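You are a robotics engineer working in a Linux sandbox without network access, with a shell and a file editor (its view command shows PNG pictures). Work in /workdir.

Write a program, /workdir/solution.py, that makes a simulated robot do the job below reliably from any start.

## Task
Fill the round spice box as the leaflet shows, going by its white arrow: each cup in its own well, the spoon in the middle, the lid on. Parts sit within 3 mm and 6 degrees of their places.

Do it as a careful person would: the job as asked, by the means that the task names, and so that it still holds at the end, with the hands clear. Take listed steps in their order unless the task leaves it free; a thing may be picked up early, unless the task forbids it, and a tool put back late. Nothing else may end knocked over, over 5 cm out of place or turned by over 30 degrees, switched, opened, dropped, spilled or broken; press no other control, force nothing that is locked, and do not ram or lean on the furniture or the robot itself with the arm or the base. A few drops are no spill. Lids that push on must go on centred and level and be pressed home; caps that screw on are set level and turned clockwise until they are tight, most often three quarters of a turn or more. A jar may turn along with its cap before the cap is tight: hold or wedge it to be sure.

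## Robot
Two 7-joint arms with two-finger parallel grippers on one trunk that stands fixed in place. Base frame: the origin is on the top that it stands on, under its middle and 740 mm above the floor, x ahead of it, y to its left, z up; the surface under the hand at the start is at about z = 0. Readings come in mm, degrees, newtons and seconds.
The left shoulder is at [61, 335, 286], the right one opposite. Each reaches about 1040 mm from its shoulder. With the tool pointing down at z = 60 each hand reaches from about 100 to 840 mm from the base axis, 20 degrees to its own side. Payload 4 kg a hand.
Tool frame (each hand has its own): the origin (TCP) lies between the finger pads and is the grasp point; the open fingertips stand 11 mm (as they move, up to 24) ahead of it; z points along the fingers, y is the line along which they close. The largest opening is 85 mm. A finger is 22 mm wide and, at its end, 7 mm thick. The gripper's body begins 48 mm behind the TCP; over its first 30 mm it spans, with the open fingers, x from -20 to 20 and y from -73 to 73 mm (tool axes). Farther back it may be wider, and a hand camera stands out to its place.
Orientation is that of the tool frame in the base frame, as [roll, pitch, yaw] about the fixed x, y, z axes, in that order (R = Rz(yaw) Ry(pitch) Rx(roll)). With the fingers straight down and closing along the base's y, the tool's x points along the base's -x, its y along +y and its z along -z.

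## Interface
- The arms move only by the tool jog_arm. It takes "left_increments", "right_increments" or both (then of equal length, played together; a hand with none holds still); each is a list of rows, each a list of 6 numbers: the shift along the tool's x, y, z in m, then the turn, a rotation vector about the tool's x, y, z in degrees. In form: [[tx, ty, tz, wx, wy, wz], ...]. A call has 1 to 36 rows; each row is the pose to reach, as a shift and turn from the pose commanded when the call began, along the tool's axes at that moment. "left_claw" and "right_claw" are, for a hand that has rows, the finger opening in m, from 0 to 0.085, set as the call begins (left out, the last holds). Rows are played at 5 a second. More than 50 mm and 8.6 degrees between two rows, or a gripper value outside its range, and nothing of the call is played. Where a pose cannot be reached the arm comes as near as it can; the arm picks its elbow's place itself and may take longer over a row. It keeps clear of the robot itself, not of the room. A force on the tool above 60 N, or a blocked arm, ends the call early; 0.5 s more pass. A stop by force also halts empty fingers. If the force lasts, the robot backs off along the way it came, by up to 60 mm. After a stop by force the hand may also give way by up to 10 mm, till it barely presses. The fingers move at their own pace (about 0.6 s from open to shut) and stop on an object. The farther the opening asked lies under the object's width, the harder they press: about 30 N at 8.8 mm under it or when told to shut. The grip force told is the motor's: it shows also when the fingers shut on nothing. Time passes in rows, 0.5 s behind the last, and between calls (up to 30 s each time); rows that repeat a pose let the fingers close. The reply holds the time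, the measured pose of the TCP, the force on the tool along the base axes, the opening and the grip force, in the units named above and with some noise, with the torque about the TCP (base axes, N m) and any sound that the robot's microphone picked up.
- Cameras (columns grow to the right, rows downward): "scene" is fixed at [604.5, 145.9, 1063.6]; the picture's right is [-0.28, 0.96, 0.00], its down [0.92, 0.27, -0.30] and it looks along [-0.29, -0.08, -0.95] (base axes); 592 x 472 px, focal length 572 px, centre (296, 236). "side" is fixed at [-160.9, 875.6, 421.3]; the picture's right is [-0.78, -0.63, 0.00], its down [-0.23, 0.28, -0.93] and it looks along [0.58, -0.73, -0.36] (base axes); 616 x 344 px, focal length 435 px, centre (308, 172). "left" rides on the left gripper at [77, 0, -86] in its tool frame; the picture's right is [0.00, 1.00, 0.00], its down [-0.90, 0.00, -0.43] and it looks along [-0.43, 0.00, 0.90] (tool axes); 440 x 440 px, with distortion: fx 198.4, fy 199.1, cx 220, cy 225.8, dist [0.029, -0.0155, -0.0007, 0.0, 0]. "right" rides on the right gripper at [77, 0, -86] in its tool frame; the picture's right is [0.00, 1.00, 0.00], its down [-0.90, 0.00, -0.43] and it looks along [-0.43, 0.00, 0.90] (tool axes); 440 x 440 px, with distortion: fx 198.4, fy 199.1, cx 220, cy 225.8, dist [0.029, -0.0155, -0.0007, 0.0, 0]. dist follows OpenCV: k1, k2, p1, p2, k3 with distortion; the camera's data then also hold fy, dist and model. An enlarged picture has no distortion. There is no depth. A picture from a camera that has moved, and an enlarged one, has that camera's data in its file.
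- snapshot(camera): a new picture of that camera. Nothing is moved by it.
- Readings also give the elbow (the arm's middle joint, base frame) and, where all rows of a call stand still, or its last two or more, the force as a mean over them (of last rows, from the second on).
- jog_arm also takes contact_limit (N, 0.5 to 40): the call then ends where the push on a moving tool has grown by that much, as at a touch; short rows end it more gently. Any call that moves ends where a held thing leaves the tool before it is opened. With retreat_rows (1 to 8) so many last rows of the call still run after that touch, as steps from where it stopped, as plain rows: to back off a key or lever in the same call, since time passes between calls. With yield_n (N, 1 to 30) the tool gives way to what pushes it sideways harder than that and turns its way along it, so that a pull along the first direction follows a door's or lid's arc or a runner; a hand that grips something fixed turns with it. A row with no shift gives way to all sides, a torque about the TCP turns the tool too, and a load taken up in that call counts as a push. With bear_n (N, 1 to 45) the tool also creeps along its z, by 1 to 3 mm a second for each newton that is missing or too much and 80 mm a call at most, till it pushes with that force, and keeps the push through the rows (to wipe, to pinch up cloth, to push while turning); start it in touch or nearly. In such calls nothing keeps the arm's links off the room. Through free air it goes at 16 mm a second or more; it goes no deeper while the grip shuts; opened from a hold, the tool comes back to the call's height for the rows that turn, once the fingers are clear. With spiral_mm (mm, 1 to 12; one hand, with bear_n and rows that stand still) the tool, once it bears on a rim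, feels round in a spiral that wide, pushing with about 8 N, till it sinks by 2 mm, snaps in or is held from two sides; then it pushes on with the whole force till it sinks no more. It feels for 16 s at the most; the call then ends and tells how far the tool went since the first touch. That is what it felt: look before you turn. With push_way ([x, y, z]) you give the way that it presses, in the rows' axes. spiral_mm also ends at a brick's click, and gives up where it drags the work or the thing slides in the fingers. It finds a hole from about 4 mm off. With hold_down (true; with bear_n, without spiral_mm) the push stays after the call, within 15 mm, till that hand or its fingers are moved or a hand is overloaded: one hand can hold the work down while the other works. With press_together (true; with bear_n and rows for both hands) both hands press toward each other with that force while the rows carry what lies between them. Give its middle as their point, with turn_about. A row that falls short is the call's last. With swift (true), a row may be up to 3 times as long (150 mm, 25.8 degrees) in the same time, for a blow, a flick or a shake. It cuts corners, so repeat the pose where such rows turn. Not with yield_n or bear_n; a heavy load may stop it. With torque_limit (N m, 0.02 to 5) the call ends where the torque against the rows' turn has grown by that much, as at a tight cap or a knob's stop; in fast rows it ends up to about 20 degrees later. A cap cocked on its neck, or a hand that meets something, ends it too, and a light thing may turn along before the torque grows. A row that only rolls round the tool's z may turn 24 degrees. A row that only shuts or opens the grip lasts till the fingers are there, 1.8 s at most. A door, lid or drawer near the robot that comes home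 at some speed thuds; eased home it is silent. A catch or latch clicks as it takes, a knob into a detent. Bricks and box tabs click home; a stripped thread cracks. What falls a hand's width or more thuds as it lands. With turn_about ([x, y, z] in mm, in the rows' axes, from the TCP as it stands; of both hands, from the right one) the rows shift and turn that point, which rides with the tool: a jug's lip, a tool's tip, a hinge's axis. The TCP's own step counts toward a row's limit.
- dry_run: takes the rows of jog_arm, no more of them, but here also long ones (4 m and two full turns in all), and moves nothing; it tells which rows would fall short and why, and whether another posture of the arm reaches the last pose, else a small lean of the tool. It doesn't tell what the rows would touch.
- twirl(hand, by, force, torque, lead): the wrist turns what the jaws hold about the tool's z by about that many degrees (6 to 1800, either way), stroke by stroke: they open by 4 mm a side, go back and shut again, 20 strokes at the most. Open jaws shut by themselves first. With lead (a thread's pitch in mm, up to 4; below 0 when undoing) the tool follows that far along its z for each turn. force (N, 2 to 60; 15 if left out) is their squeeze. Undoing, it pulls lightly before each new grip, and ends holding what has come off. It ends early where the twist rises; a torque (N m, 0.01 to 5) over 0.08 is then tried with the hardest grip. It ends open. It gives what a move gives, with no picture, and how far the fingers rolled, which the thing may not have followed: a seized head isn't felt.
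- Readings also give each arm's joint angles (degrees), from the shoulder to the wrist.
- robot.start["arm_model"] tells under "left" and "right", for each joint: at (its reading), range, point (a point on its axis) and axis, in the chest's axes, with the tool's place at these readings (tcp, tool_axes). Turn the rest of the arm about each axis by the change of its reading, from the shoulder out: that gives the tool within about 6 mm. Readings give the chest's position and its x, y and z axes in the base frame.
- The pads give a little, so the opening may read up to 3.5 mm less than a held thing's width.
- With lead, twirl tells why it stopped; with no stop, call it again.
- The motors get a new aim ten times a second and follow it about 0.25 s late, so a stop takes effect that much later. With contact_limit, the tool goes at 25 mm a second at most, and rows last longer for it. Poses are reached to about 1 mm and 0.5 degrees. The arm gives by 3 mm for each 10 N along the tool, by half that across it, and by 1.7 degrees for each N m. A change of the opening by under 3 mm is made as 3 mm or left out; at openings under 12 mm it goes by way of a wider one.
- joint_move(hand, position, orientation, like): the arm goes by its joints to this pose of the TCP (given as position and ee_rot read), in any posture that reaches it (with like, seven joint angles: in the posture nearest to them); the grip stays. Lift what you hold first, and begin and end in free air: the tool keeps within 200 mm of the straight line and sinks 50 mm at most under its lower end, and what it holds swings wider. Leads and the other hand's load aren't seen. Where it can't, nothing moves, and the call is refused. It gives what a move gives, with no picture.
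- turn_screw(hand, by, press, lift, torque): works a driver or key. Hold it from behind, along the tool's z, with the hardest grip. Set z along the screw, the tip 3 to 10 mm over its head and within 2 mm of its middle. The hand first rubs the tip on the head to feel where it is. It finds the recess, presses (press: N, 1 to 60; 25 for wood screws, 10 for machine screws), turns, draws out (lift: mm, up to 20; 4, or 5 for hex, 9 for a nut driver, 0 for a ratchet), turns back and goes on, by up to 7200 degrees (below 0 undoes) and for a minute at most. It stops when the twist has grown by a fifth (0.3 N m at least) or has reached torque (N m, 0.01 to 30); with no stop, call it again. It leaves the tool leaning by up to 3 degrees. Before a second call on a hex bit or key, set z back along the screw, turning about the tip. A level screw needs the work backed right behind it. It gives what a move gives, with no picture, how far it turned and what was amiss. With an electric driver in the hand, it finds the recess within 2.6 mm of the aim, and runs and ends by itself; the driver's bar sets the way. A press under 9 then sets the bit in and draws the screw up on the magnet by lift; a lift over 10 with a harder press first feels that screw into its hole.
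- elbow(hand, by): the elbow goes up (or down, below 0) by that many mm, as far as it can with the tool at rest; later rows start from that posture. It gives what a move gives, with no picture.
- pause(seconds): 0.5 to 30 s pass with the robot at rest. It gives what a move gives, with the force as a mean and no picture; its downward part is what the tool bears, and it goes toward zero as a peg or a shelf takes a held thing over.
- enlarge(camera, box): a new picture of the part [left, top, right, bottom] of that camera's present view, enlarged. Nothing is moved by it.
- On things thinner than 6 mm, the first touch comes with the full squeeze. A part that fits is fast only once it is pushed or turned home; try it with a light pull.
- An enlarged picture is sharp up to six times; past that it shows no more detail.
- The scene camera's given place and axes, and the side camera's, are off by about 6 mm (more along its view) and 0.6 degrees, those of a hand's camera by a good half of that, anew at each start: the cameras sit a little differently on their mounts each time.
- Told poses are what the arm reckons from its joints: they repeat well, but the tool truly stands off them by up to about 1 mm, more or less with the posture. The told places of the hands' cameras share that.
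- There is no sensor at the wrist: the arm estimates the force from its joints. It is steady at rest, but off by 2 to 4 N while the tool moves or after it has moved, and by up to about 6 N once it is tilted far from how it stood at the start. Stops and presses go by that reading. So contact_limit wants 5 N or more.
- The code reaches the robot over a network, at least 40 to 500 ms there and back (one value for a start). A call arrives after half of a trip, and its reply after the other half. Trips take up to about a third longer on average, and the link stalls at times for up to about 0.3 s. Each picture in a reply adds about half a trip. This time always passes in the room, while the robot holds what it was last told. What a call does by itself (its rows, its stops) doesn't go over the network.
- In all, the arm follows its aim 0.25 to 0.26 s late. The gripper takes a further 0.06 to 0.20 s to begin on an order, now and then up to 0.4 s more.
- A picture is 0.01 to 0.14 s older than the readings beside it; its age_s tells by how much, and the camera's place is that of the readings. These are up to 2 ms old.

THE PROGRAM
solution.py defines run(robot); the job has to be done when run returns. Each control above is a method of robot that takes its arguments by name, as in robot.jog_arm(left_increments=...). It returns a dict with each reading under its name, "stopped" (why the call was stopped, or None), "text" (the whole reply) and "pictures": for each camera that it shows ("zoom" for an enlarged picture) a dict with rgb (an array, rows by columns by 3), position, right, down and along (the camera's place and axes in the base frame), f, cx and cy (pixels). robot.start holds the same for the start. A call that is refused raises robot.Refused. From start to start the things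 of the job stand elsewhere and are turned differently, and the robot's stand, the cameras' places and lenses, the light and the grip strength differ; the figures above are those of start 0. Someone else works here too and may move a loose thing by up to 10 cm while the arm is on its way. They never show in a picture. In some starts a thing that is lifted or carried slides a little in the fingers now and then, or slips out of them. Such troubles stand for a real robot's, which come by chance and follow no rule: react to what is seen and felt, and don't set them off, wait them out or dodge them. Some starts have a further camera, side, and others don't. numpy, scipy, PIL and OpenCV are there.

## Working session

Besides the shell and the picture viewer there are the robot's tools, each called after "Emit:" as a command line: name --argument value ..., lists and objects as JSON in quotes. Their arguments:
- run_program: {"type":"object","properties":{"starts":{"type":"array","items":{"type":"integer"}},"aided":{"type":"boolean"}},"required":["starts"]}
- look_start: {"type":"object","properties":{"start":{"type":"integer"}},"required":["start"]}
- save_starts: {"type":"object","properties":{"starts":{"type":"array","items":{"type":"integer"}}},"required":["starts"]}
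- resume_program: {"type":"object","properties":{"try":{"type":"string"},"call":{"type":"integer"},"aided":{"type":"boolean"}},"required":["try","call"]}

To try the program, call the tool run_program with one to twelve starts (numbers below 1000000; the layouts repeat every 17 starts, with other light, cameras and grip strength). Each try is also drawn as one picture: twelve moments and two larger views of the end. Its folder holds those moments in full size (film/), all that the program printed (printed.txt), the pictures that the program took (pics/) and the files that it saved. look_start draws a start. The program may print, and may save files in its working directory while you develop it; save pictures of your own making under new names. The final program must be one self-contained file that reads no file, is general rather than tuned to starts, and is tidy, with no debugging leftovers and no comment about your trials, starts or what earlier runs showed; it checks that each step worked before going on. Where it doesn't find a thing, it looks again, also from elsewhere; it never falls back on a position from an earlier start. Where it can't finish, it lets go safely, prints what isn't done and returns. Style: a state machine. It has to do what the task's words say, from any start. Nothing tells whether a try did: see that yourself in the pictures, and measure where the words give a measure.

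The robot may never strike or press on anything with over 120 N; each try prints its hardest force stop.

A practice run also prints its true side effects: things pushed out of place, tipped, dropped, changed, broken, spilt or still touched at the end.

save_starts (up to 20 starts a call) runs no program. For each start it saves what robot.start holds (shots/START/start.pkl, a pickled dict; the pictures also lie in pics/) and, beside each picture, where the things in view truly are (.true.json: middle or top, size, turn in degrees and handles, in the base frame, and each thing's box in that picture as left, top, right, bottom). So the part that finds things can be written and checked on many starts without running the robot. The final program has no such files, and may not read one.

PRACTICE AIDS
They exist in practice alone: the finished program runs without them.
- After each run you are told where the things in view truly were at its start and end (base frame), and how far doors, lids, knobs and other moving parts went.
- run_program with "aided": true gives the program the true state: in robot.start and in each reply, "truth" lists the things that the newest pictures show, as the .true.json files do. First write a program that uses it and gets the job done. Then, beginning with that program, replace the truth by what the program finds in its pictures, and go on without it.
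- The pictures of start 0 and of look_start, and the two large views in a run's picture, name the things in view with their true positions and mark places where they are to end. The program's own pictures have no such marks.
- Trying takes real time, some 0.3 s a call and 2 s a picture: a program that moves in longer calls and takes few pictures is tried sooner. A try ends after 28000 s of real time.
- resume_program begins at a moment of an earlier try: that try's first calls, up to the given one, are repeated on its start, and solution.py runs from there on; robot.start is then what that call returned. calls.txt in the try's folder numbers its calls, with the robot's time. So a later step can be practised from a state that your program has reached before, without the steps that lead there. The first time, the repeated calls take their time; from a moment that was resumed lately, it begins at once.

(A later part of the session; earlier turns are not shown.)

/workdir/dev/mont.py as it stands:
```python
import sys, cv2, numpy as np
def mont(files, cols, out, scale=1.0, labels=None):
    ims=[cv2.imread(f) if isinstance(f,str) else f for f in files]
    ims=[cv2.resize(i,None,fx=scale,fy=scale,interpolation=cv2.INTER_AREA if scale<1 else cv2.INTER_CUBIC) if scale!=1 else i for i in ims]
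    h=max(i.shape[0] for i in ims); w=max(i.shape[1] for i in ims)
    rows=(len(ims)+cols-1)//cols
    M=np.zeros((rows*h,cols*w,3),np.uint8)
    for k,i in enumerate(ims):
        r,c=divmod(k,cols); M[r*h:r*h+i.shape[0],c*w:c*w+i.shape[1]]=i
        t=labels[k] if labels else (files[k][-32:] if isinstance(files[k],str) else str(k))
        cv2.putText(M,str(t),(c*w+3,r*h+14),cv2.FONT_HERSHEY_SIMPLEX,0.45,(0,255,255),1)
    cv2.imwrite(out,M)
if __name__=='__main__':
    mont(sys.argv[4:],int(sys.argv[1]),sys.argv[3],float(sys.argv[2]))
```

View /workdir/dev/m1.png

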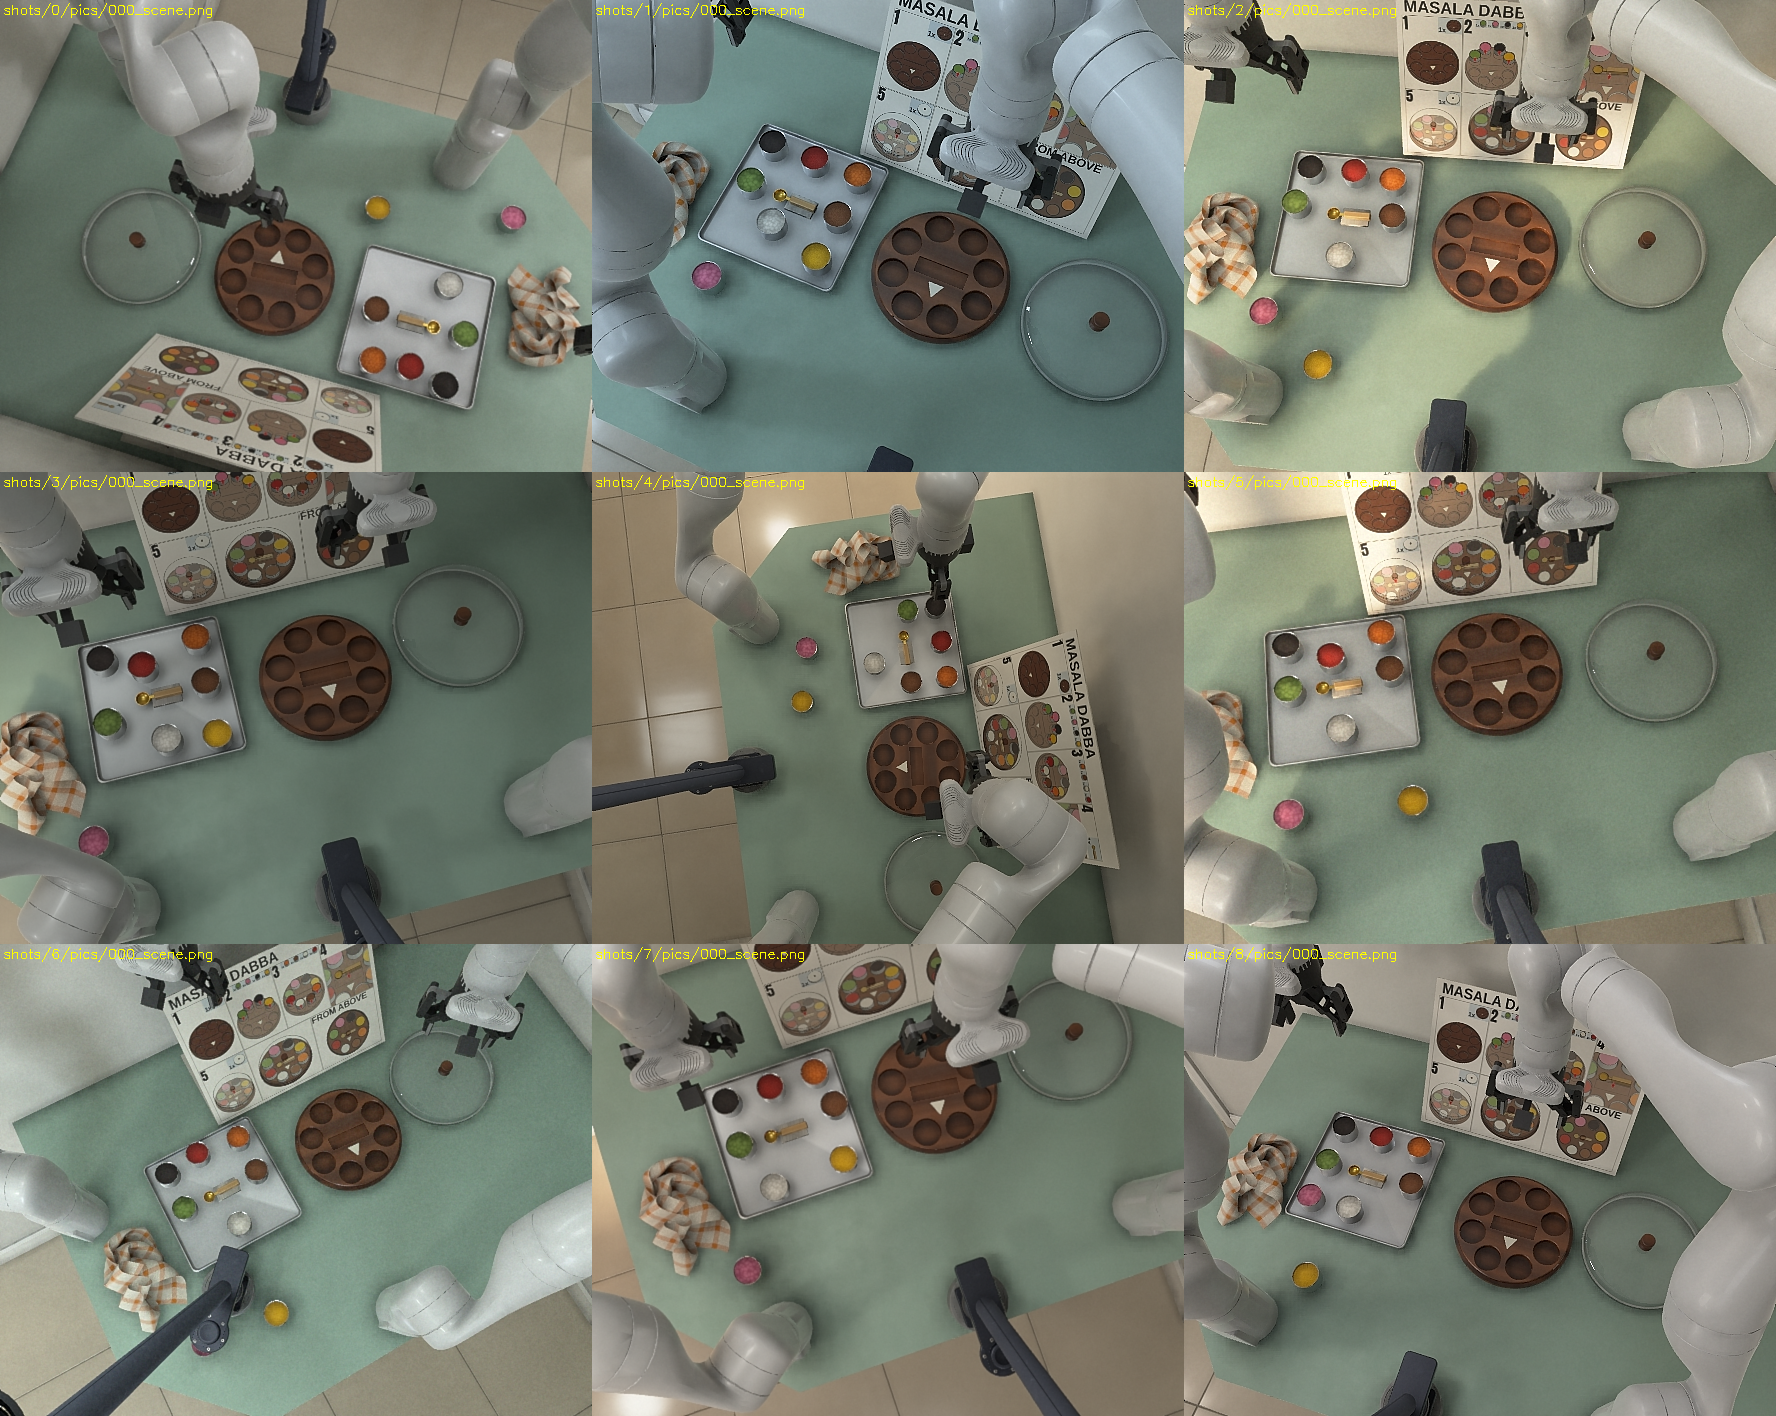

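View /workdir/dev/m2.png

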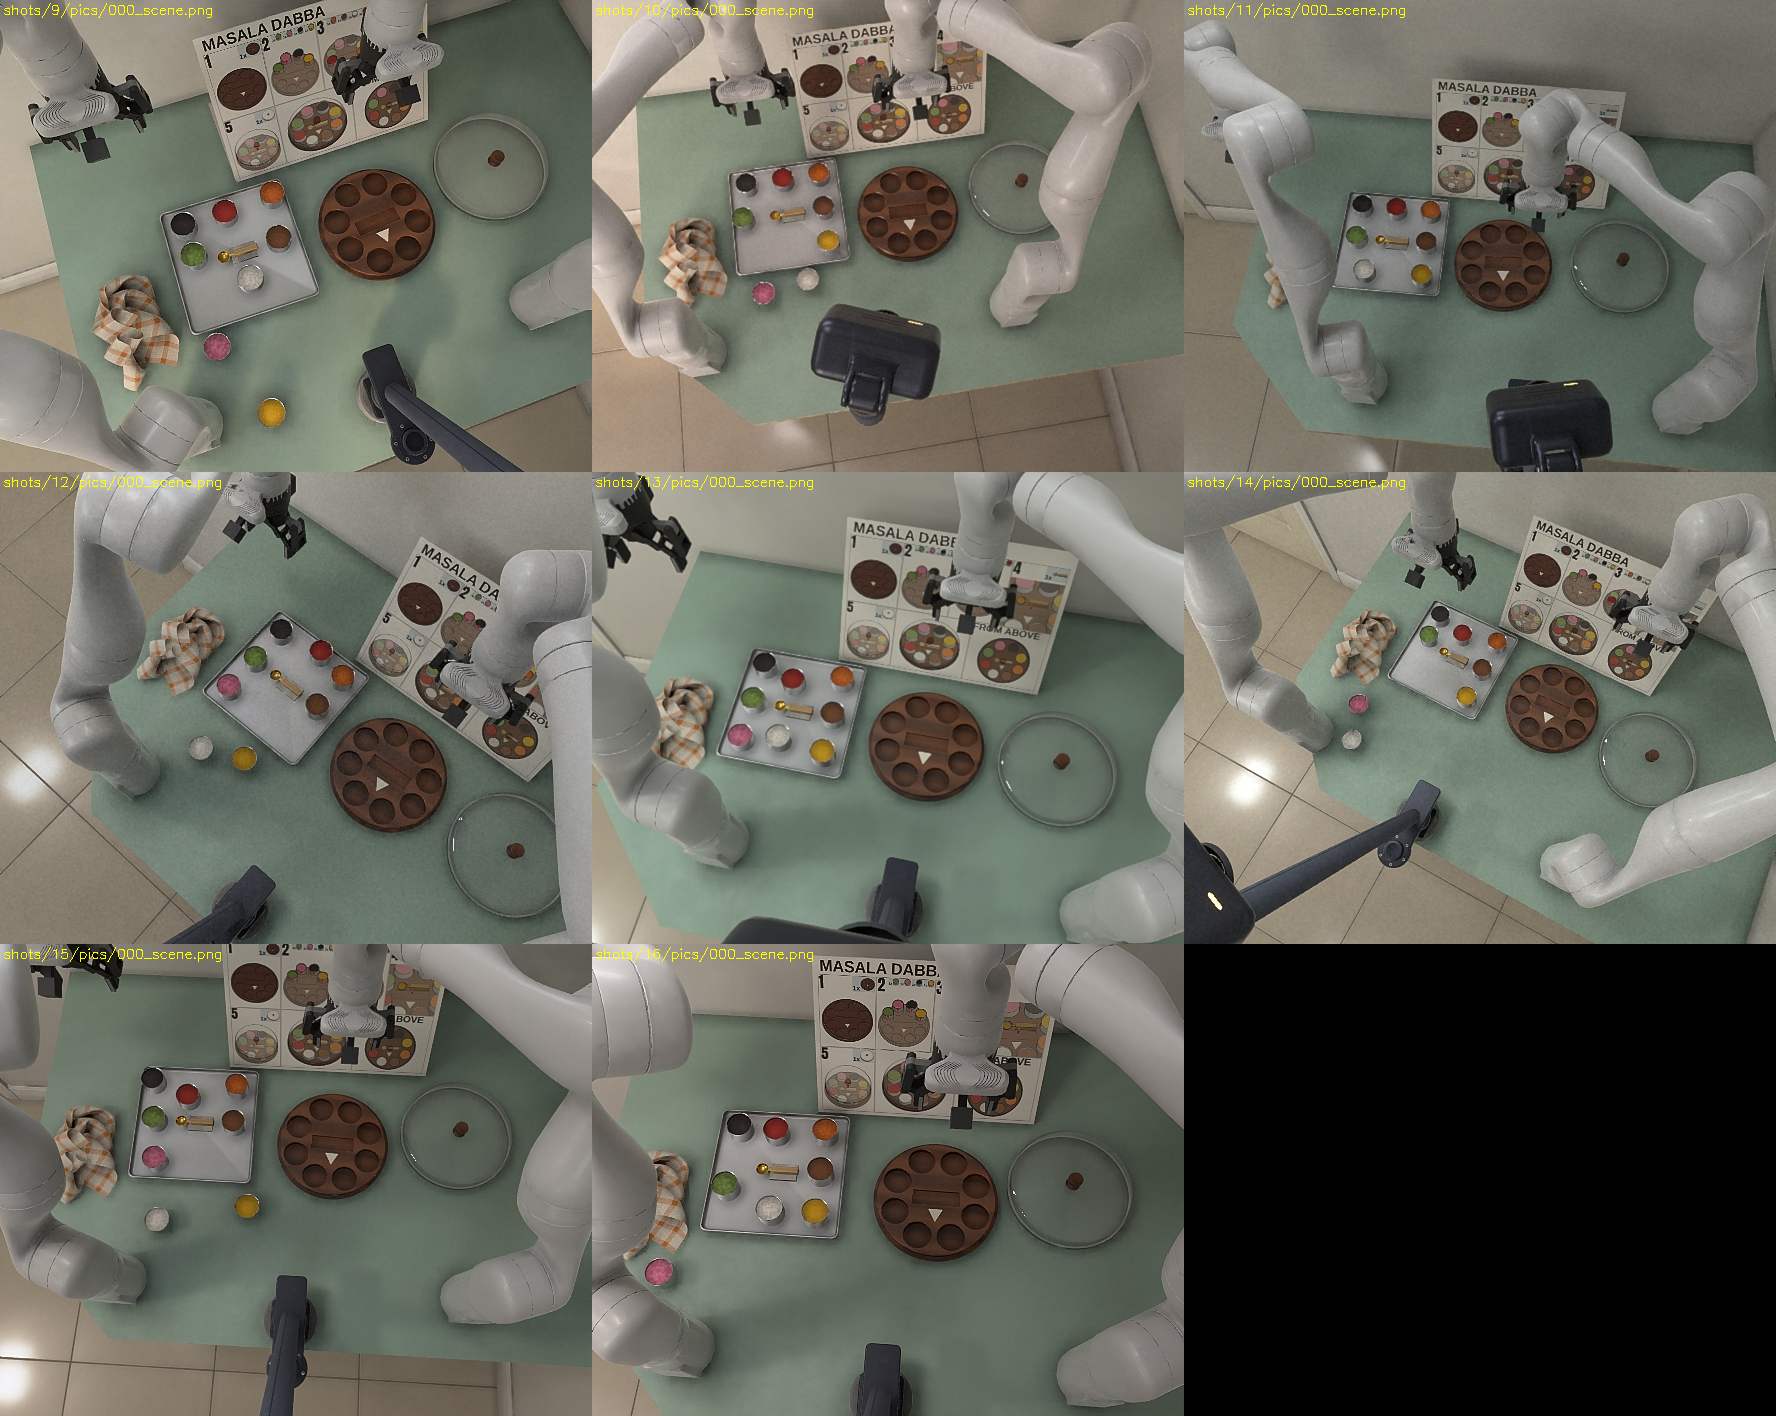

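Emit:
look_start --start 6

```text
clock: 0.0
left_position: [425.9, 172.6, 322.8]
left_ee_rot: [180.0, 0.0, -180.0]
left_wrist_force: [0.0, 0.0, 0.0]
left_moment: [0.0, 0.0, 0.0]
left_width: 85.2
left_gripper_force: 0.1
left_joint angles: [-7.7, 16.6, -41.2, 88.3, 11.1, 79.2, 145.6]
left_elbow: [175.0, 352.0, 690.1]
right_position: [474.1, -266.5, 324.2]
right_ee_rot: [179.9, 0.0, 179.8]
right_wrist_force: [0.0, 0.0, 0.0]
right_moment: [0.0, 0.0, 0.0]
right_width: 85.2
right_gripper_force: 0.0
right_joint angles: [-35.9, 32.2, -75.3, 84.0, 31.0, 87.3, 141.4]
right_elbow: [231.0, -467.1, 645.0]
chest position: [0.0, -0.0, 285.8]
chest axes: [[1.0, 0.0, 0.0], [0.0, 1.0, 0.0], [0.0, 0.0, 1.0]]
pictures: runs/002_start6/pics/000_scene.png, runs/002_start6/pics/000_right.png, runs/002_start6/pics/000_left.png, runs/002_start6/pics/000_side.png
```

```bash
cd /workdir; cat > solution.py <<'E'
import numpy as np, pickle, time
from scipy.spatial.transform import Rotation as Rot

def pose(r, h):
    return np.array(r[h+'_position'], float), Rot.from_euler('xyz', r[h+'_ee_rot'], degrees=True)

def rows_to(p0, R0, p1, R1, step=40.):
    dp = R0.inv().apply(p1-p0); dr = (R0.inv()*R1).as_rotvec(degrees=True)
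    n = int(max(1, np.ceil(np.linalg.norm(dp)/step), np.ceil(np.linalg.norm(dr)/8)))
    return [list(np.r_[dp/1000*k/n, dr*k/n]) for k in range(1, n+1)]

def run(robot):
    r = robot.start
    print([m for m in dir(robot) if not m.startswith('_')])
    T = {t['name']: t for t in r['truth']}
    print(r['truth'])
    def go(h, p, R):
        nonlocal r
        p0, R0 = pose(r, h)
        r = robot.jog_arm(**{h+'_increments': rows_to(p0, R0, np.array(p, float), R)})
        print(r['text'], list(r['pictures']), r['stopped'])
    D = Rot.from_euler('xyz', [180, 0, 180], degrees=True)
    L = T['spice box leaflet']['centre']
    go('right', [380, L[1], 330], D)
    s = robot.snapshot(camera='right'); print(s.keys(), list(s['pictures']))
    z = robot.enlarge(camera='right', box=[120, 120, 320, 320]); print({k: (v if k != 'rgb' else v.shape) for k, v in z['pictures']['zoom'].items()})
    go('right', [300, L[1], 330], Rot.from_euler('y', -25, degrees=True)*D)
    s = robot.snapshot(camera='right')
    z = robot.enlarge(camera='right', box=[120, 120, 320, 320]); print({k: (v if k != 'rgb' else v.shape) for k, v in z['pictures']['zoom'].items()})
    go('right', [300, -400, 330], D)
    s = robot.snapshot(camera='scene')
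    b = T['spice box leaflet']['box']
    z = robot.enlarge(camera='scene', box=b); print({k: (v if k != 'rgb' else v.shape) for k, v in z['pictures']['zoom'].items()})
    for n in ['spice box', 'clear lid', 'spice spoon', 'chilli cup']:
        b = T[n]['box']
        b = [b[0]-5, b[1]-5, b[2]+5, b[3]+5]
        z = robot.enlarge(camera='scene', box=b); print(b, {k: (v if k != 'rgb' else v.shape) for k, v in z['pictures']['zoom'].items()})
    print(robot.dry_run(left_increments=[[0.3, 0, 0.2, 0, 0, 0], [0.6, 0, 0.2, 0, 0, 0], [-0.6, 0, 0.2, 0, 0, 0]]))
E
```

```text
(no output)
```

Emit:
run_program --starts '[13]' --aided true

```text
start 13: the program crashed; ended at 6 s after 8 calls; force stops 0; side effects: none; picture: runs/003_start13/film.png
truly, at the start (base frame, mm): spice box middle [318.0, -2.0, 10.0], turned -89.0 degrees; turmeric cup middle [256.0, 190.0, 20.0], turned -90.0 degrees; clove cup middle [420.0, 354.0, 20.0], turned -90.0 degrees; rose petal cup middle [256.0, 354.0, 20.0], turned -90.0 degrees; cardamom cup middle [338.0, 354.0, 20.0], turned -90.0 degrees; chilli cup middle [395.0, 287.0, 20.0], turned 105.0 degrees; rock sugar cup middle [269.0, 282.0, 20.0], turned 148.0 degrees; cinnamon cup middle [338.0, 190.0, 20.0], turned -90.0 degrees; dried peel cup middle [420.0, 190.0, 20.0], turned -90.0 degrees; spice spoon middle [338.0, 272.0, 18.0], turned -90.0 degrees; clear lid middle [319.0, -257.0, 31.0], turned -90.0 degrees; spice box leaflet middle [570.0, 2.0, 133.0], turned -90.0 degrees; napkin middle [265.0, 493.0, 20.0], its own corners [[274.0, 507.0, 1.0], [168.0, 437.0, 3.0], [165.0, 533.0, 8.0], [269.0, 468.0, 54.0]], 19% lying open; cup tray middle [338.0, 272.0, 7.0], turned -90.0 degrees
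truly, at the end (base frame, mm): spice box middle [318.0, -2.0, 10.0], turned -89.0 degrees; turmeric cup middle [256.0, 190.0, 20.0], turned -90.0 degrees; clove cup middle [420.0, 354.0, 20.0], turned -90.0 degrees; rose petal cup middle [256.0, 354.0, 20.0], turned -90.0 degrees; cardamom cup middle [338.0, 354.0, 20.0], turned -90.0 degrees; chilli cup middle [395.0, 287.0, 20.0], turned 105.0 degrees; rock sugar cup middle [269.0, 282.0, 20.0], turned 148.0 degrees; cinnamon cup middle [338.0, 190.0, 20.0], turned -90.0 degrees; dried peel cup middle [420.0, 190.0, 20.0], turned -90.0 degrees; spice spoon middle [338.0, 272.0, 18.0], turned -90.0 degrees; clear lid middle [319.0, -257.0, 31.0], turned -90.0 degrees; napkin middle [265.0, 493.0, 20.0], its own corners [[274.0, 507.0, 1.0], [168.0, 437.0, 3.0], [165.0, 533.0, 8.0], [269.0, 468.0, 54.0]], 19% lying open; cup tray middle [338.0, 272.0, 7.0], turned -90.0 degrees
1.0, 0.0], [0.0, 0.0, 1.0]] [] None
dict_keys(['stopped', 'text', 'taken', 'truth', 'pictures']) ['right']
{'position': array([303.3,   2.9, 414.8]), 'right': array([ 6.e-04,  1.e+00, -7.e-04]), 'down': array([ 9.021e-01, -3.000e-04,  4.315e-01]), 'along': array([ 4.315e-01, -9.000e-04, -9.021e-01]), 'f': 439.5, 'cx': 219.9, 'cy': 232.3, 'age_s': 0.034, 'rgb': (440, 440, 3)}
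clock: 3.0
left_position: [407.1, 471.8, 340.2]
left_ee_rot: [180.0, -0.1, -179.9]
left_wrist_force: [0.0, -0.2, -0.1]
left_moment: [0.04, -0.01, -0.06]
left_width: 85.2
left_gripper_force: 0.1
left_joint angles: [9.1, 9.5, 38.0, 91.6, -5.9, 81.0, -150.7]
left_elbow: [134.0, 324.9, 700.0]
right_position: [300.7, 1.3, 330.2]
right_ee_rot: [179.7, 25.0, -179.8]
right_wrist_force: [1.1, 1.0, 1.3]
right_moment: [-0.17, 0.13, -0.07]
right_width: 85.2
right_gripper_force: 0.1
right_joint angles: [54.2, 7.3, -19.4, 100.3, 28.5, 67.5, 97.1]
right_elbow: [94.9, -292.1, 703.1]
right joints allow a turn about the tool's z of: [270.0, -80.0]
chest position: [0.0, 0.1, 285.8]
chest axes: [[1.0, 0.0, 0.0], [0.0, 1.0, 0.0], [0.0, 0.0, 1.0]] [] None
{'position': array([196. ,   0.8, 375.1]), 'right': array([-0.0067,  1.    ,  0.0055]), 'down': array([0.6376, 0.    , 0.7704]), 'along': array([ 0.7704,  0.0086, -0.6375]), 'f': 439.5, 'cx': 219.9, 'cy': 232.3, 'age_s': 0.052, 'rgb': (440, 440, 3)}
clock: 6.1
left_position: [407.1, 471.8, 340.3]
left_ee_rot: [180.0, 0.0, -179.9]
left_wrist_force: [0.0, 0.1, 0.3]
left_moment: [0.02, -0.03, -0.03]
left_width: 85.2
left_gripper_force: 0.1
left_joint angles: [9.2, 9.5, 38.0, 91.6, -5.9, 80.9, -150.7]
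left_elbow: [132.9, 325.0, 700.0]
right_position: [298.6, -399.6, 331.2]
right_ee_rot: [-179.9, -0.1, 179.9]
right_wrist_force: [1.2, 0.8, 0.4]
right_moment: [-0.08, 0.01, -0.08]
right_width: 85.2
right_gripper_force: 0.1
right_joint angles: [51.2, -17.5, 50.3, 110.7, 13.6, 81.0, 175.5]
right_elbow: [-9.9, -430.0, 689.0]
right joints allow a turn about the tool's z of: [360.0, -60.0]
chest position: [0.0, 0.1, 285.8]
chest axes: [[1.0, 0.0, 0.0], [0.0, 1.0, 0.0], [0.0, 0.0, 1.0]] [] None
Traceback (most recent call last):
  File "solution.py", line 32, in run
    b = T['spice box leaflet']['box']
        ~~~~~~~~~~~~~~~~~~~~~~^^^^^^^
KeyError: 'box'
```

```bash
cd /workdir; ls -R runs/003_start13; head -c 3500 runs/003_start13/printed.txt; cat runs/003_start13/calls.txt; python3 dev/mont.py 2 1.5 dev/m1.png runs/003_start13/pics/00[1-9]*.png;  python3 dev/mont.py 2 1.3 dev/m2.png runs/002_start6/pics/*.png
```

```text
runs/003_start13:
calls.txt
film
film.png
pics
printed.txt
solution.py

runs/003_start13/film:
00_0s.png
01_0s.png
02_6s.png
03_6s.png
04_6s.png
05_6s.png
06_6s.png
07_6s.png
08_6s.png
09_6s.png
10_6s.png
11_6s.png

runs/003_start13/pics:
000_left.json
000_left.png
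000_right.json
000_right.png
000_scene.json
000_scene.png
000_side.json
000_side.png
002_right.json
002_right.png
003_zoom.json
003_zoom.png
005_right.json
005_right.png
006_zoom.json
006_zoom.png
009_scene.json
009_scene.png
['Refused', 'start']
[{'name': 'spice box', 'centre': [318.0, -2.0, 10.0], 'size': [228.0, 228.0, 20.0], 'yaw': -89.0, 'tilt': 0, 'foot_top_z': [0.0, 20.0]}, {'name': 'turmeric cup', 'centre': [256.0, 190.0, 20.0], 'size': [48.0, 48.0, 32.0], 'yaw': -90.0, 'tilt': 0, 'foot_top_z': [4.0, 36.0]}, {'name': 'clove cup', 'centre': [420.0, 354.0, 20.0], 'size': [48.0, 48.0, 32.0], 'yaw': -90.0, 'tilt': 0, 'foot_top_z': [4.0, 36.0]}, {'name': 'rose petal cup', 'centre': [256.0, 354.0, 20.0], 'size': [48.0, 48.0, 32.0], 'yaw': -90.0, 'tilt': 0, 'foot_top_z': [4.0, 36.0]}, {'name': 'cardamom cup', 'centre': [338.0, 354.0, 20.0], 'size': [48.0, 48.0, 32.0], 'yaw': -90.0, 'tilt': 0, 'foot_top_z': [4.0, 36.0]}, {'name': 'chilli cup', 'centre': [395.0, 287.0, 20.0], 'size': [48.0, 48.0, 32.0], 'yaw': 105.0, 'tilt': 0, 'foot_top_z': [4.0, 36.0]}, {'name': 'rock sugar cup', 'centre': [269.0, 282.0, 20.0], 'size': [48.0, 48.0, 32.0], 'yaw': 148.0, 'tilt': 0, 'foot_top_z': [4.0, 36.0]}, {'name': 'cinnamon cup', 'centre': [338.0, 190.0, 20.0], 'size': [48.0, 48.0, 32.0], 'yaw': -90.0, 'tilt': 0, 'foot_top_z': [4.0, 36.0]}, {'name': 'dried peel cup', 'centre': [420.0, 190.0, 20.0], 'size': [48.0, 48.0, 32.0], 'yaw': -90.0, 'tilt': 0, 'foot_top_z': [4.0, 36.0]}, {'name': 'spice spoon', 'centre': [338.0, 272.0, 18.0], 'size': [80.0, 24.0, 13.0], 'yaw': -90.0, 'tilt': 0, 'foot_top_z': [11.0, 24.0]}, {'name': 'clear lid', 'centre': [319.0, -257.0, 31.0], 'size': [225.0, 225.0, 61.0], 'yaw': -90.0, 'tilt': 0, 'foot_top_z': [0.0, 61.0]}, {'name': 'spice box leaflet', 'centre':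 [570.0, 2.0, 133.0], 'size': [420.0, 193.0, 265.0], 'yaw': -90.0, 'tilt': 0, 'foot_top_z': [0.0, 265.0]}, {'name': 'napkin', 'centre': [265.0, 493.0, 20.0], 'corners': [[157.0, 524.0, 6.0], [168.0, 437.0, 3.0], [350.0, 446.0, 2.0], [340.0, 524.0, 44.0]], 'top_z': 69.0, 'own_corners': [[274.0, 507.0, 1.0], [168.0, 437.0, 3.0], [165.0, 533.0, 8.0], [269.0, 468.0, 54.0]], 'lies_open': 0.19}, {'name': 'cup tray', 'centre': [338.0, 272.0, 7.0], 'size': [250.0, 250.0, 14.0], 'yaw': -90.0, 'tilt': 0, 'foot_top_z': [0.0, 14.0]}]
clock: 1.4
left_position: [407.0, 471.8, 340.3]
left_ee_rot: [180.0, -0.1, -179.9]
left_wrist_force: [-0.2, -0.1, -0.1]
left_moment: [0.04, 0.01, 0.0]
left_width: 85.2
left_gripper_force: 0.0
left_joint angles: [9.2, 9.5, 38.0, 91.6, -5.9, 80.9, -150.7]
left_elbow: [133.0, 325.0, 699.9]
right_position: [379.0, 2.3, 330.0]
right_ee_rot: [-179.9, 0.1, 179.9]
right_wrist_force: [1.4, -0.1, 1.1]
right_moment: [0.1, 0.11, 0.07]
right_width: 85.2
right_gripper_force: 0.1
right_joint angles: [35.9, 21.6, -15.5, 76.2, 5.9, 82.9, 128.7]
right_elbow: [188.0, -244.0, 677.9]
right joints allow a turn about the tool's z of: [360.0, -50.0]
chest position: [0.0, 0.1, 285.8]
chest axes: [[1.0, 0.0, 0.0], [0.0, 1.0, 0.0], [0.0, 0.0, 1.0]] [] None
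dict_keys(['stopped', 'text', 'taken', 'truth', 'pictures']) ['right']
{'position': array([303.3,   2.9, 414.8]), 'right': array([ 6.e-04,  1.e+00, -7.e-04]), 'down': array([ 9.021e-01, -3.000e-04,  4.315e-01]), 'along': array([ 4.315e-01, -9.000e-04, -9.021e-01]), 'f': 439.5, 'cx': 219.9, 'cy': 232.3, 'age_s': 0.034, 'rgb': (440, 440, 3)}
clock: 3.0
left_position: [407.1, 471.8, 340.2]
left_ee_rot: [180.0, -0.1, -179.9]
left_wrist_force: [0.0, -0.2, -0.1]
left_moment: [0.04, -0.01, -0.06]
left_width: 85.2
left_gripper_force: 0.1
left_joint angles: [9.1, 9.5, 38.0, 91.6, -5.9, 81.0, -150.7]
left_elbow: [134.0, 324.9, 700.0]
right_position: [300.71 1.4 s jog_arm
2 1.5 s snapshot
3 1.6 s enlarge
4 3.0 s jog_arm
5 3.0 s snapshot
6 3.2 s enlarge
7 6.1 s jog_arm
8 6.2 s snapshot
```

View /workdir/dev/m1.png

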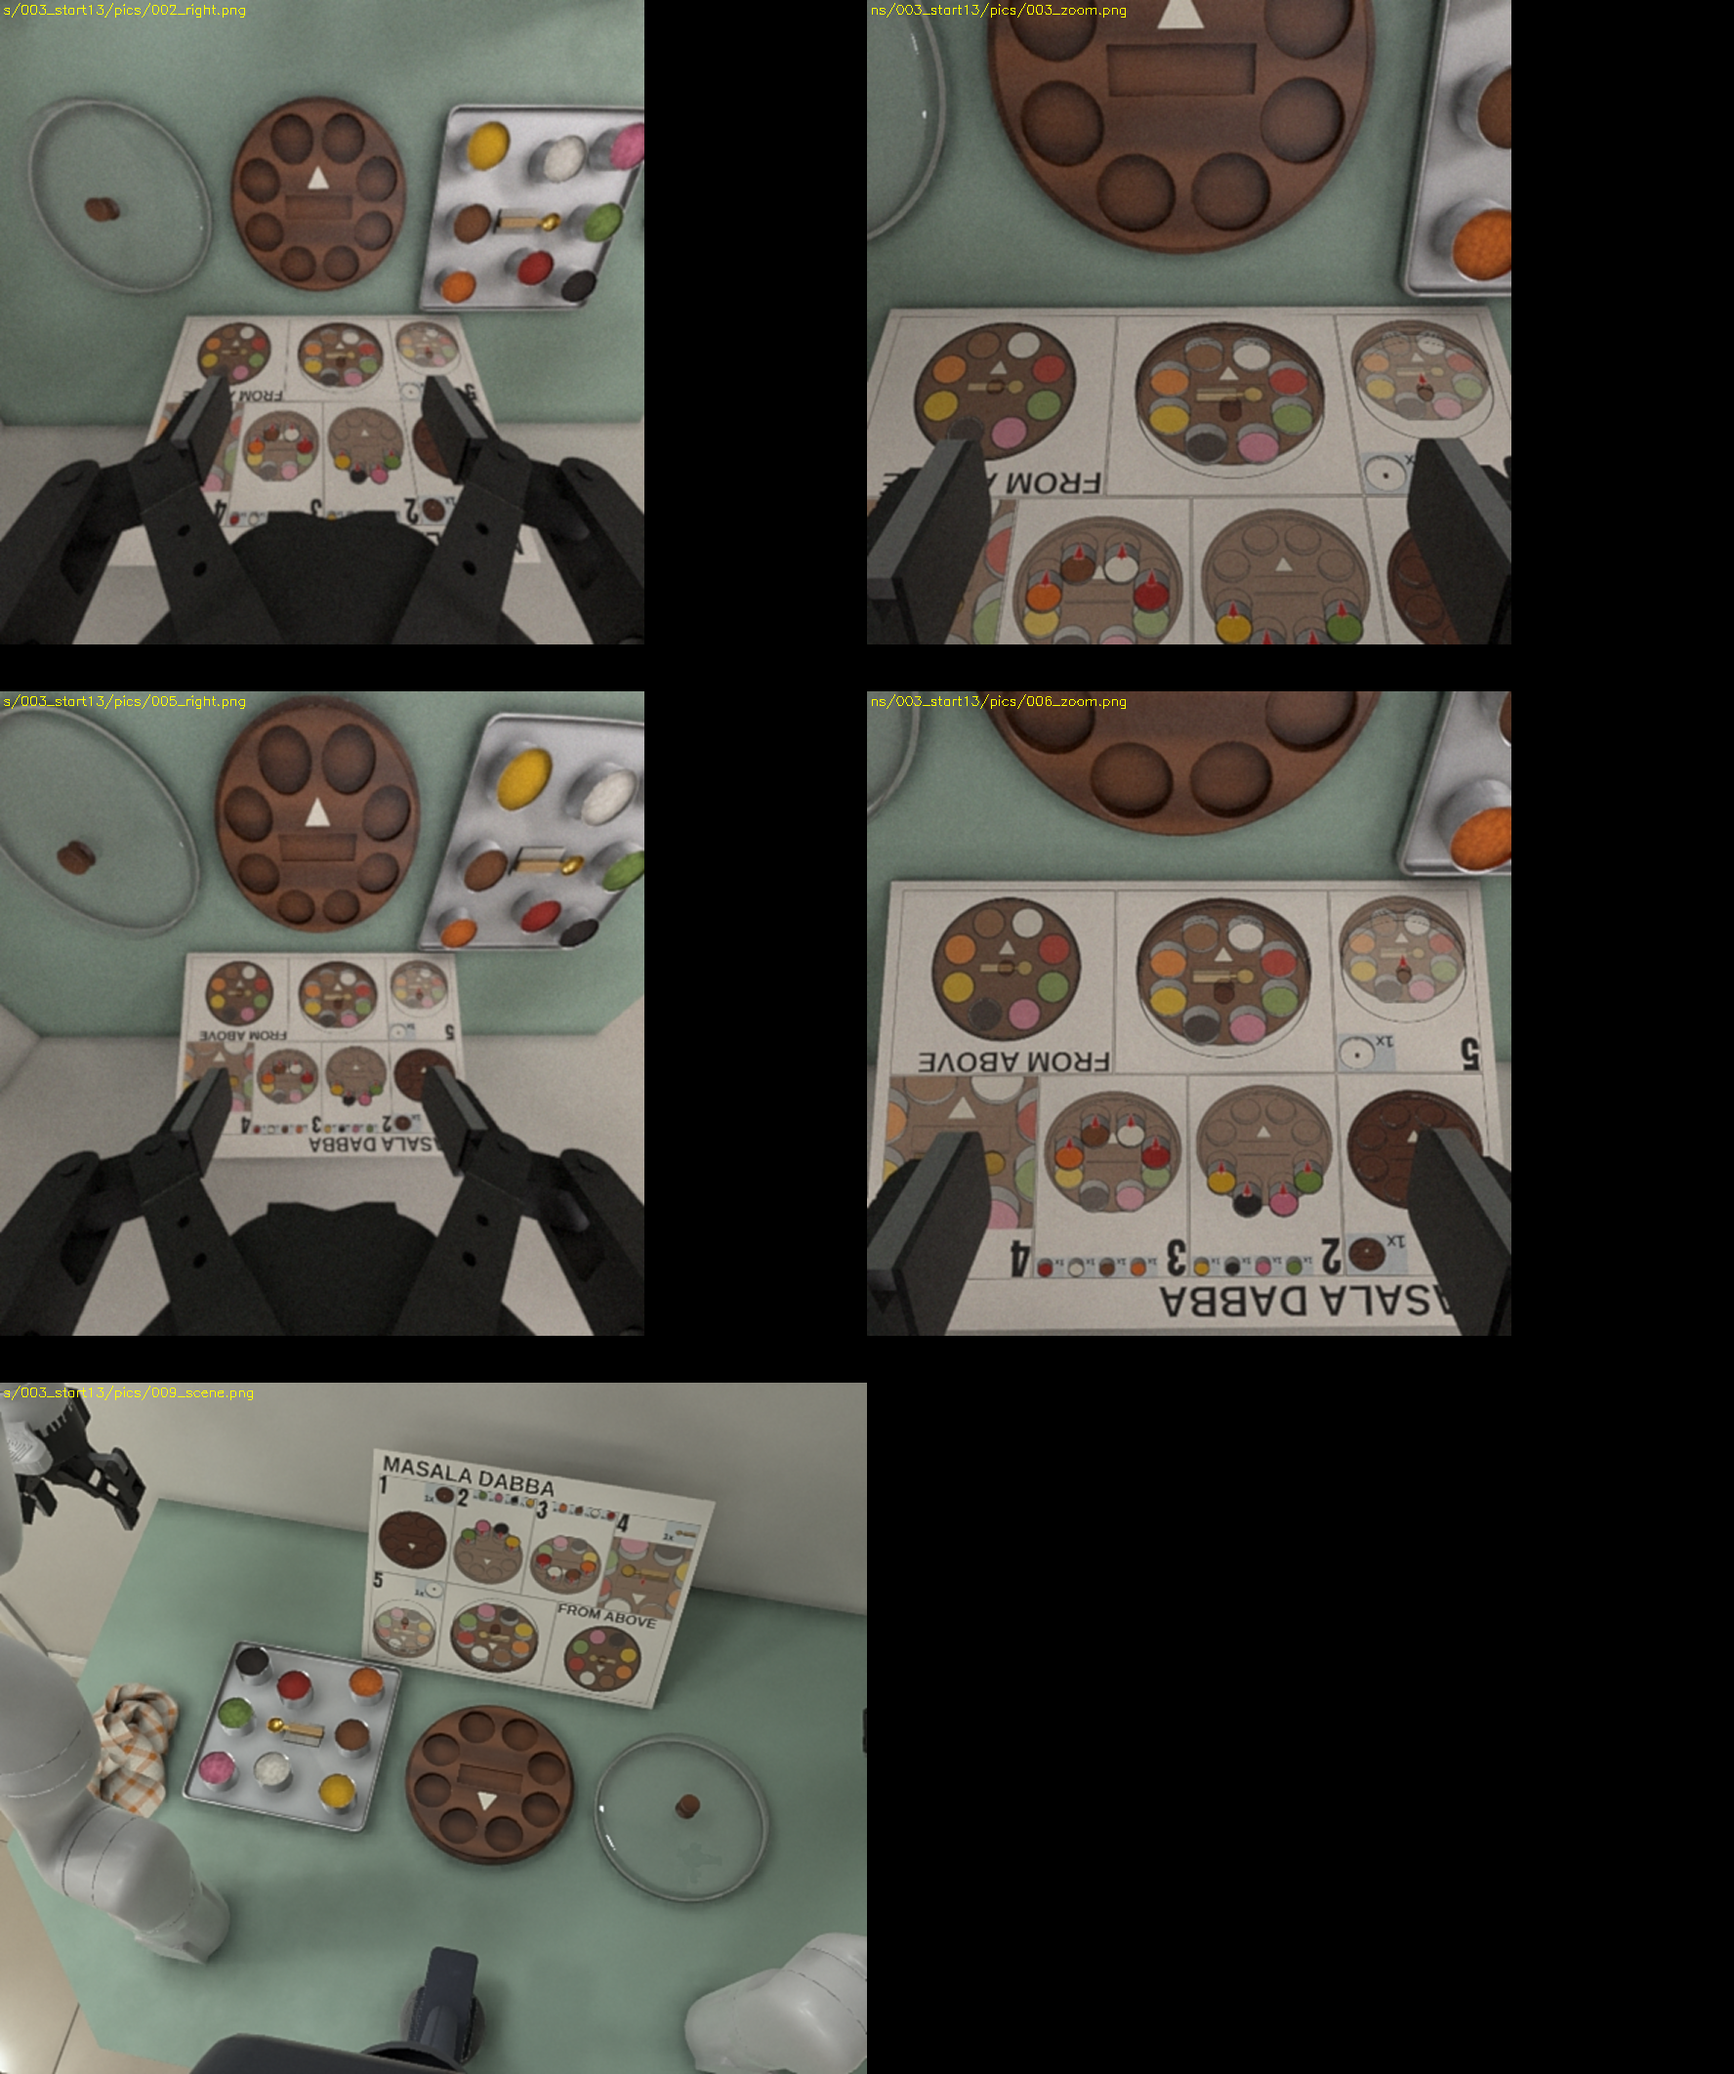

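View /workdir/dev/m2.png

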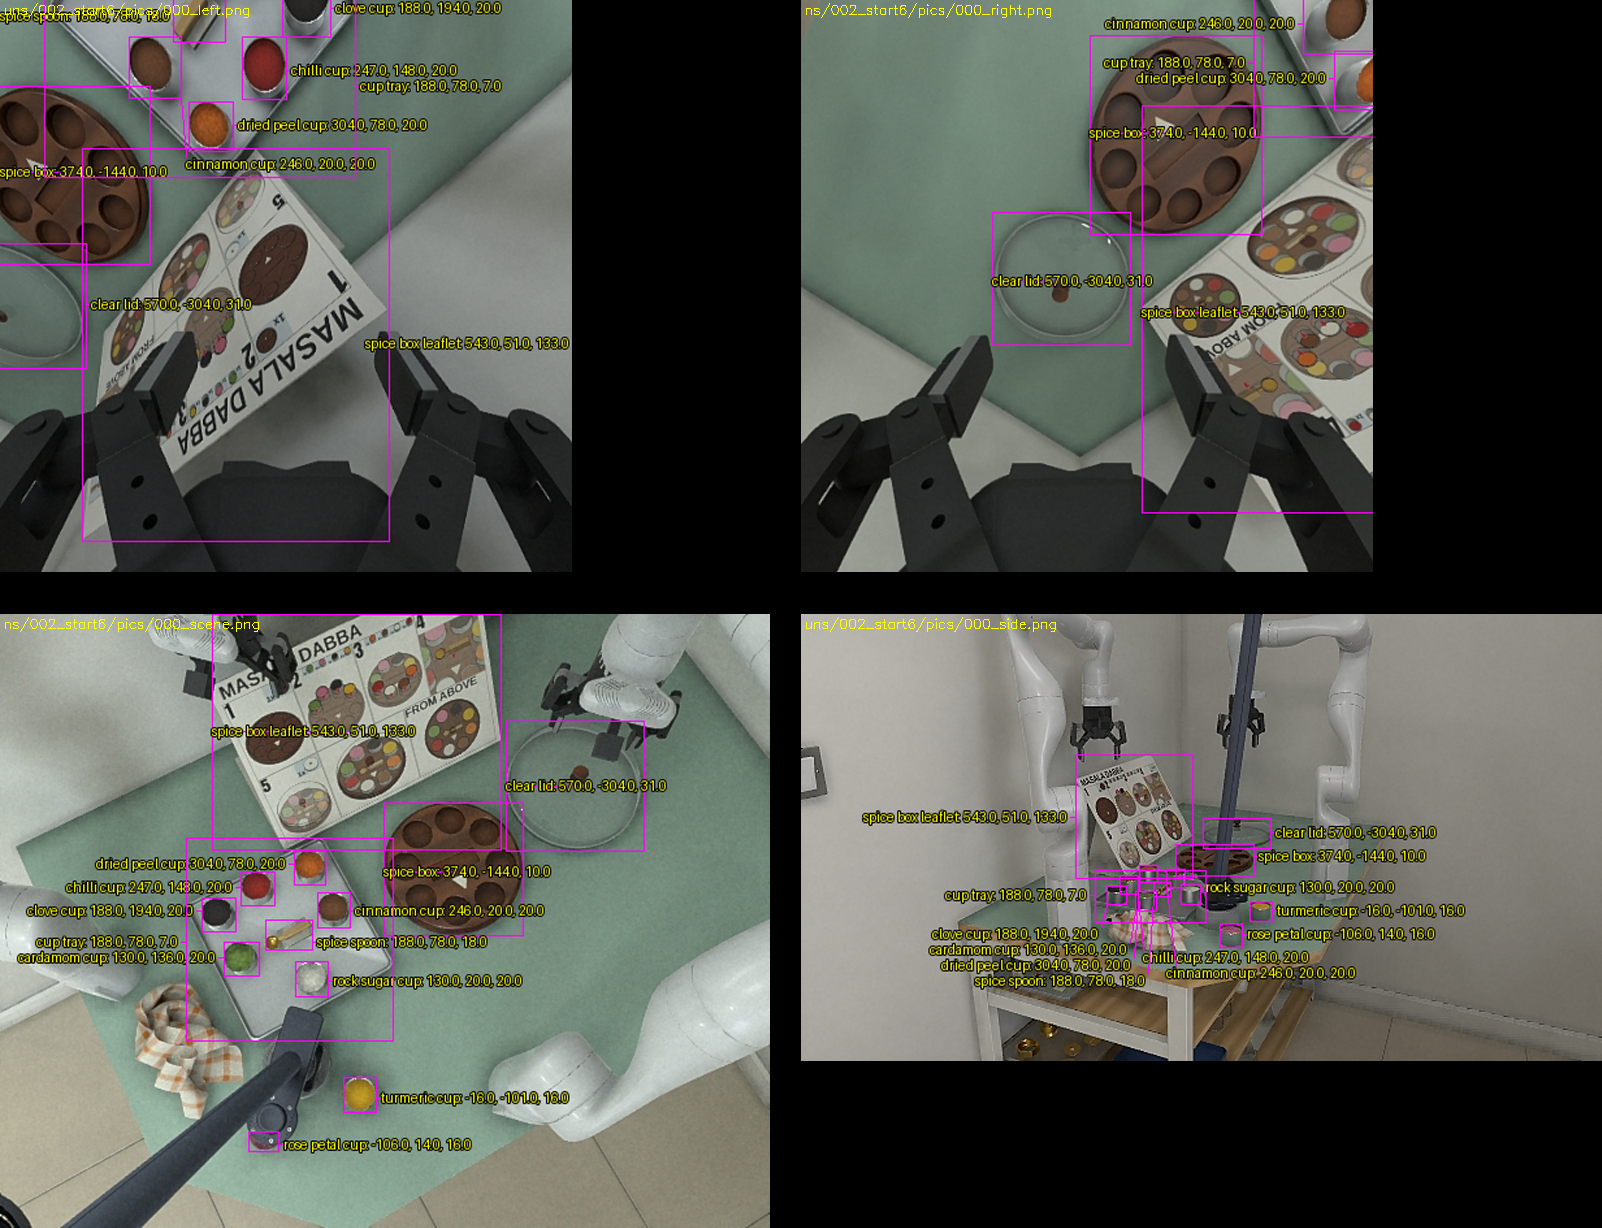

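```bash
cd /workdir; cat > solution.py <<'E'
import numpy as np, pickle, time
from scipy.spatial.transform import Rotation as Rot

def pose(r, h):
    return np.array(r[h+'_position'], float), Rot.from_euler('xyz', r[h+'_ee_rot'], degrees=True)

def rows_to(p0, R0, p1, R1, step=40.):
    dp = R0.inv().apply(p1-p0); dr = (R0.inv()*R1).as_rotvec(degrees=True)
    n = int(max(1, np.ceil(np.linalg.norm(dp)/step), np.ceil(np.linalg.norm(dr)/8)))
    return [list(np.r_[dp/1000*k/n, dr*k/n]) for k in range(1, n+1)]

def proj(c, p):
    d = np.array(p, float)-c['position']
    z = d@c['along']
    return np.array([c['cx']+c['f']*(d@c['right'])/z, c['cy']+c['f']*(d@c['down'])/z]), z

def run(robot):
    r = robot.start
    T = {t['name']: t for t in r['truth']}
    def go(h, p, R):
        nonlocal r
        p0, R0 = pose(r, h)
        r = robot.jog_arm(**{h+'_increments': rows_to(p0, R0, np.array(p, float), R)})
        print(h, r[h+'_position'], r[h+'_ee_rot'], r['stopped'])
    def zoom(cam, c, p, rad):
        u, z = proj(c, p); s = c['f']*rad/z
        b = [int(u[0]-s), int(u[1]-s), int(u[0]+s), int(u[1]+s)]
        try:
            zz = robot.enlarge(camera=cam, box=b); print(cam, b, {k: (v if k != 'rgb' else v.shape) for k, v in zz['pictures']['zoom'].items()})
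        except robot.Refused as e:
            print('refused', b, e)
    D = Rot.from_euler('xyz', [180, 0, 180], degrees=True)
    L = T['spice box leaflet']['centre']
    go('right', [300, -400, 330], D)
    sc = robot.start['pictures']['scene']; sd = robot.start['pictures']['side']
    zoom('scene', sc, [L[0], L[1]+100, 170], 120)
    zoom('scene', sc, [L[0], L[1]-100, 170], 120)
    zoom('scene', sc, [L[0]-50, L[1]+100, 70], 120)
    zoom('scene', sc, [L[0]-50, L[1]-80, 70], 130)
    for n, rad in [('spice box', 130), ('clear lid', 130), ('spice spoon', 60), ('chilli cup', 50)]:
        zoom('scene', sc, T[n]['centre'], rad)
        zoom('side', sd, T[n]['centre'], rad)
    zoom('side', sd, [0, 0, 100], 200)
    for n, h in [('spice spoon', 'left'), ('clear lid', 'right'), ('spice box', 'right')]:
        c = T[n]['centre']
        for tilt in (0, -40):
            R = Rot.from_euler('y', tilt, degrees=True)*D
            p = np.array(c)+R.apply([0, 0, -130])
            go(h, p, R)
            s = robot.snapshot(camera=h)['pictures'][h]
            zoom(h, s, c, 60 if n == 'spice spoon' else 110)
        go(h, [300, 400 if h == 'left' else -250, 300], D)
    print(robot.dry_run(left_increments=[[0.3, 0, 0.2, 0, 0, 0], [0.6, 0, 0.2, 0, 0, 0], [-0.6, 0, 0.2, 0, 0, 0]]))
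E
```

```text
(no output)
```

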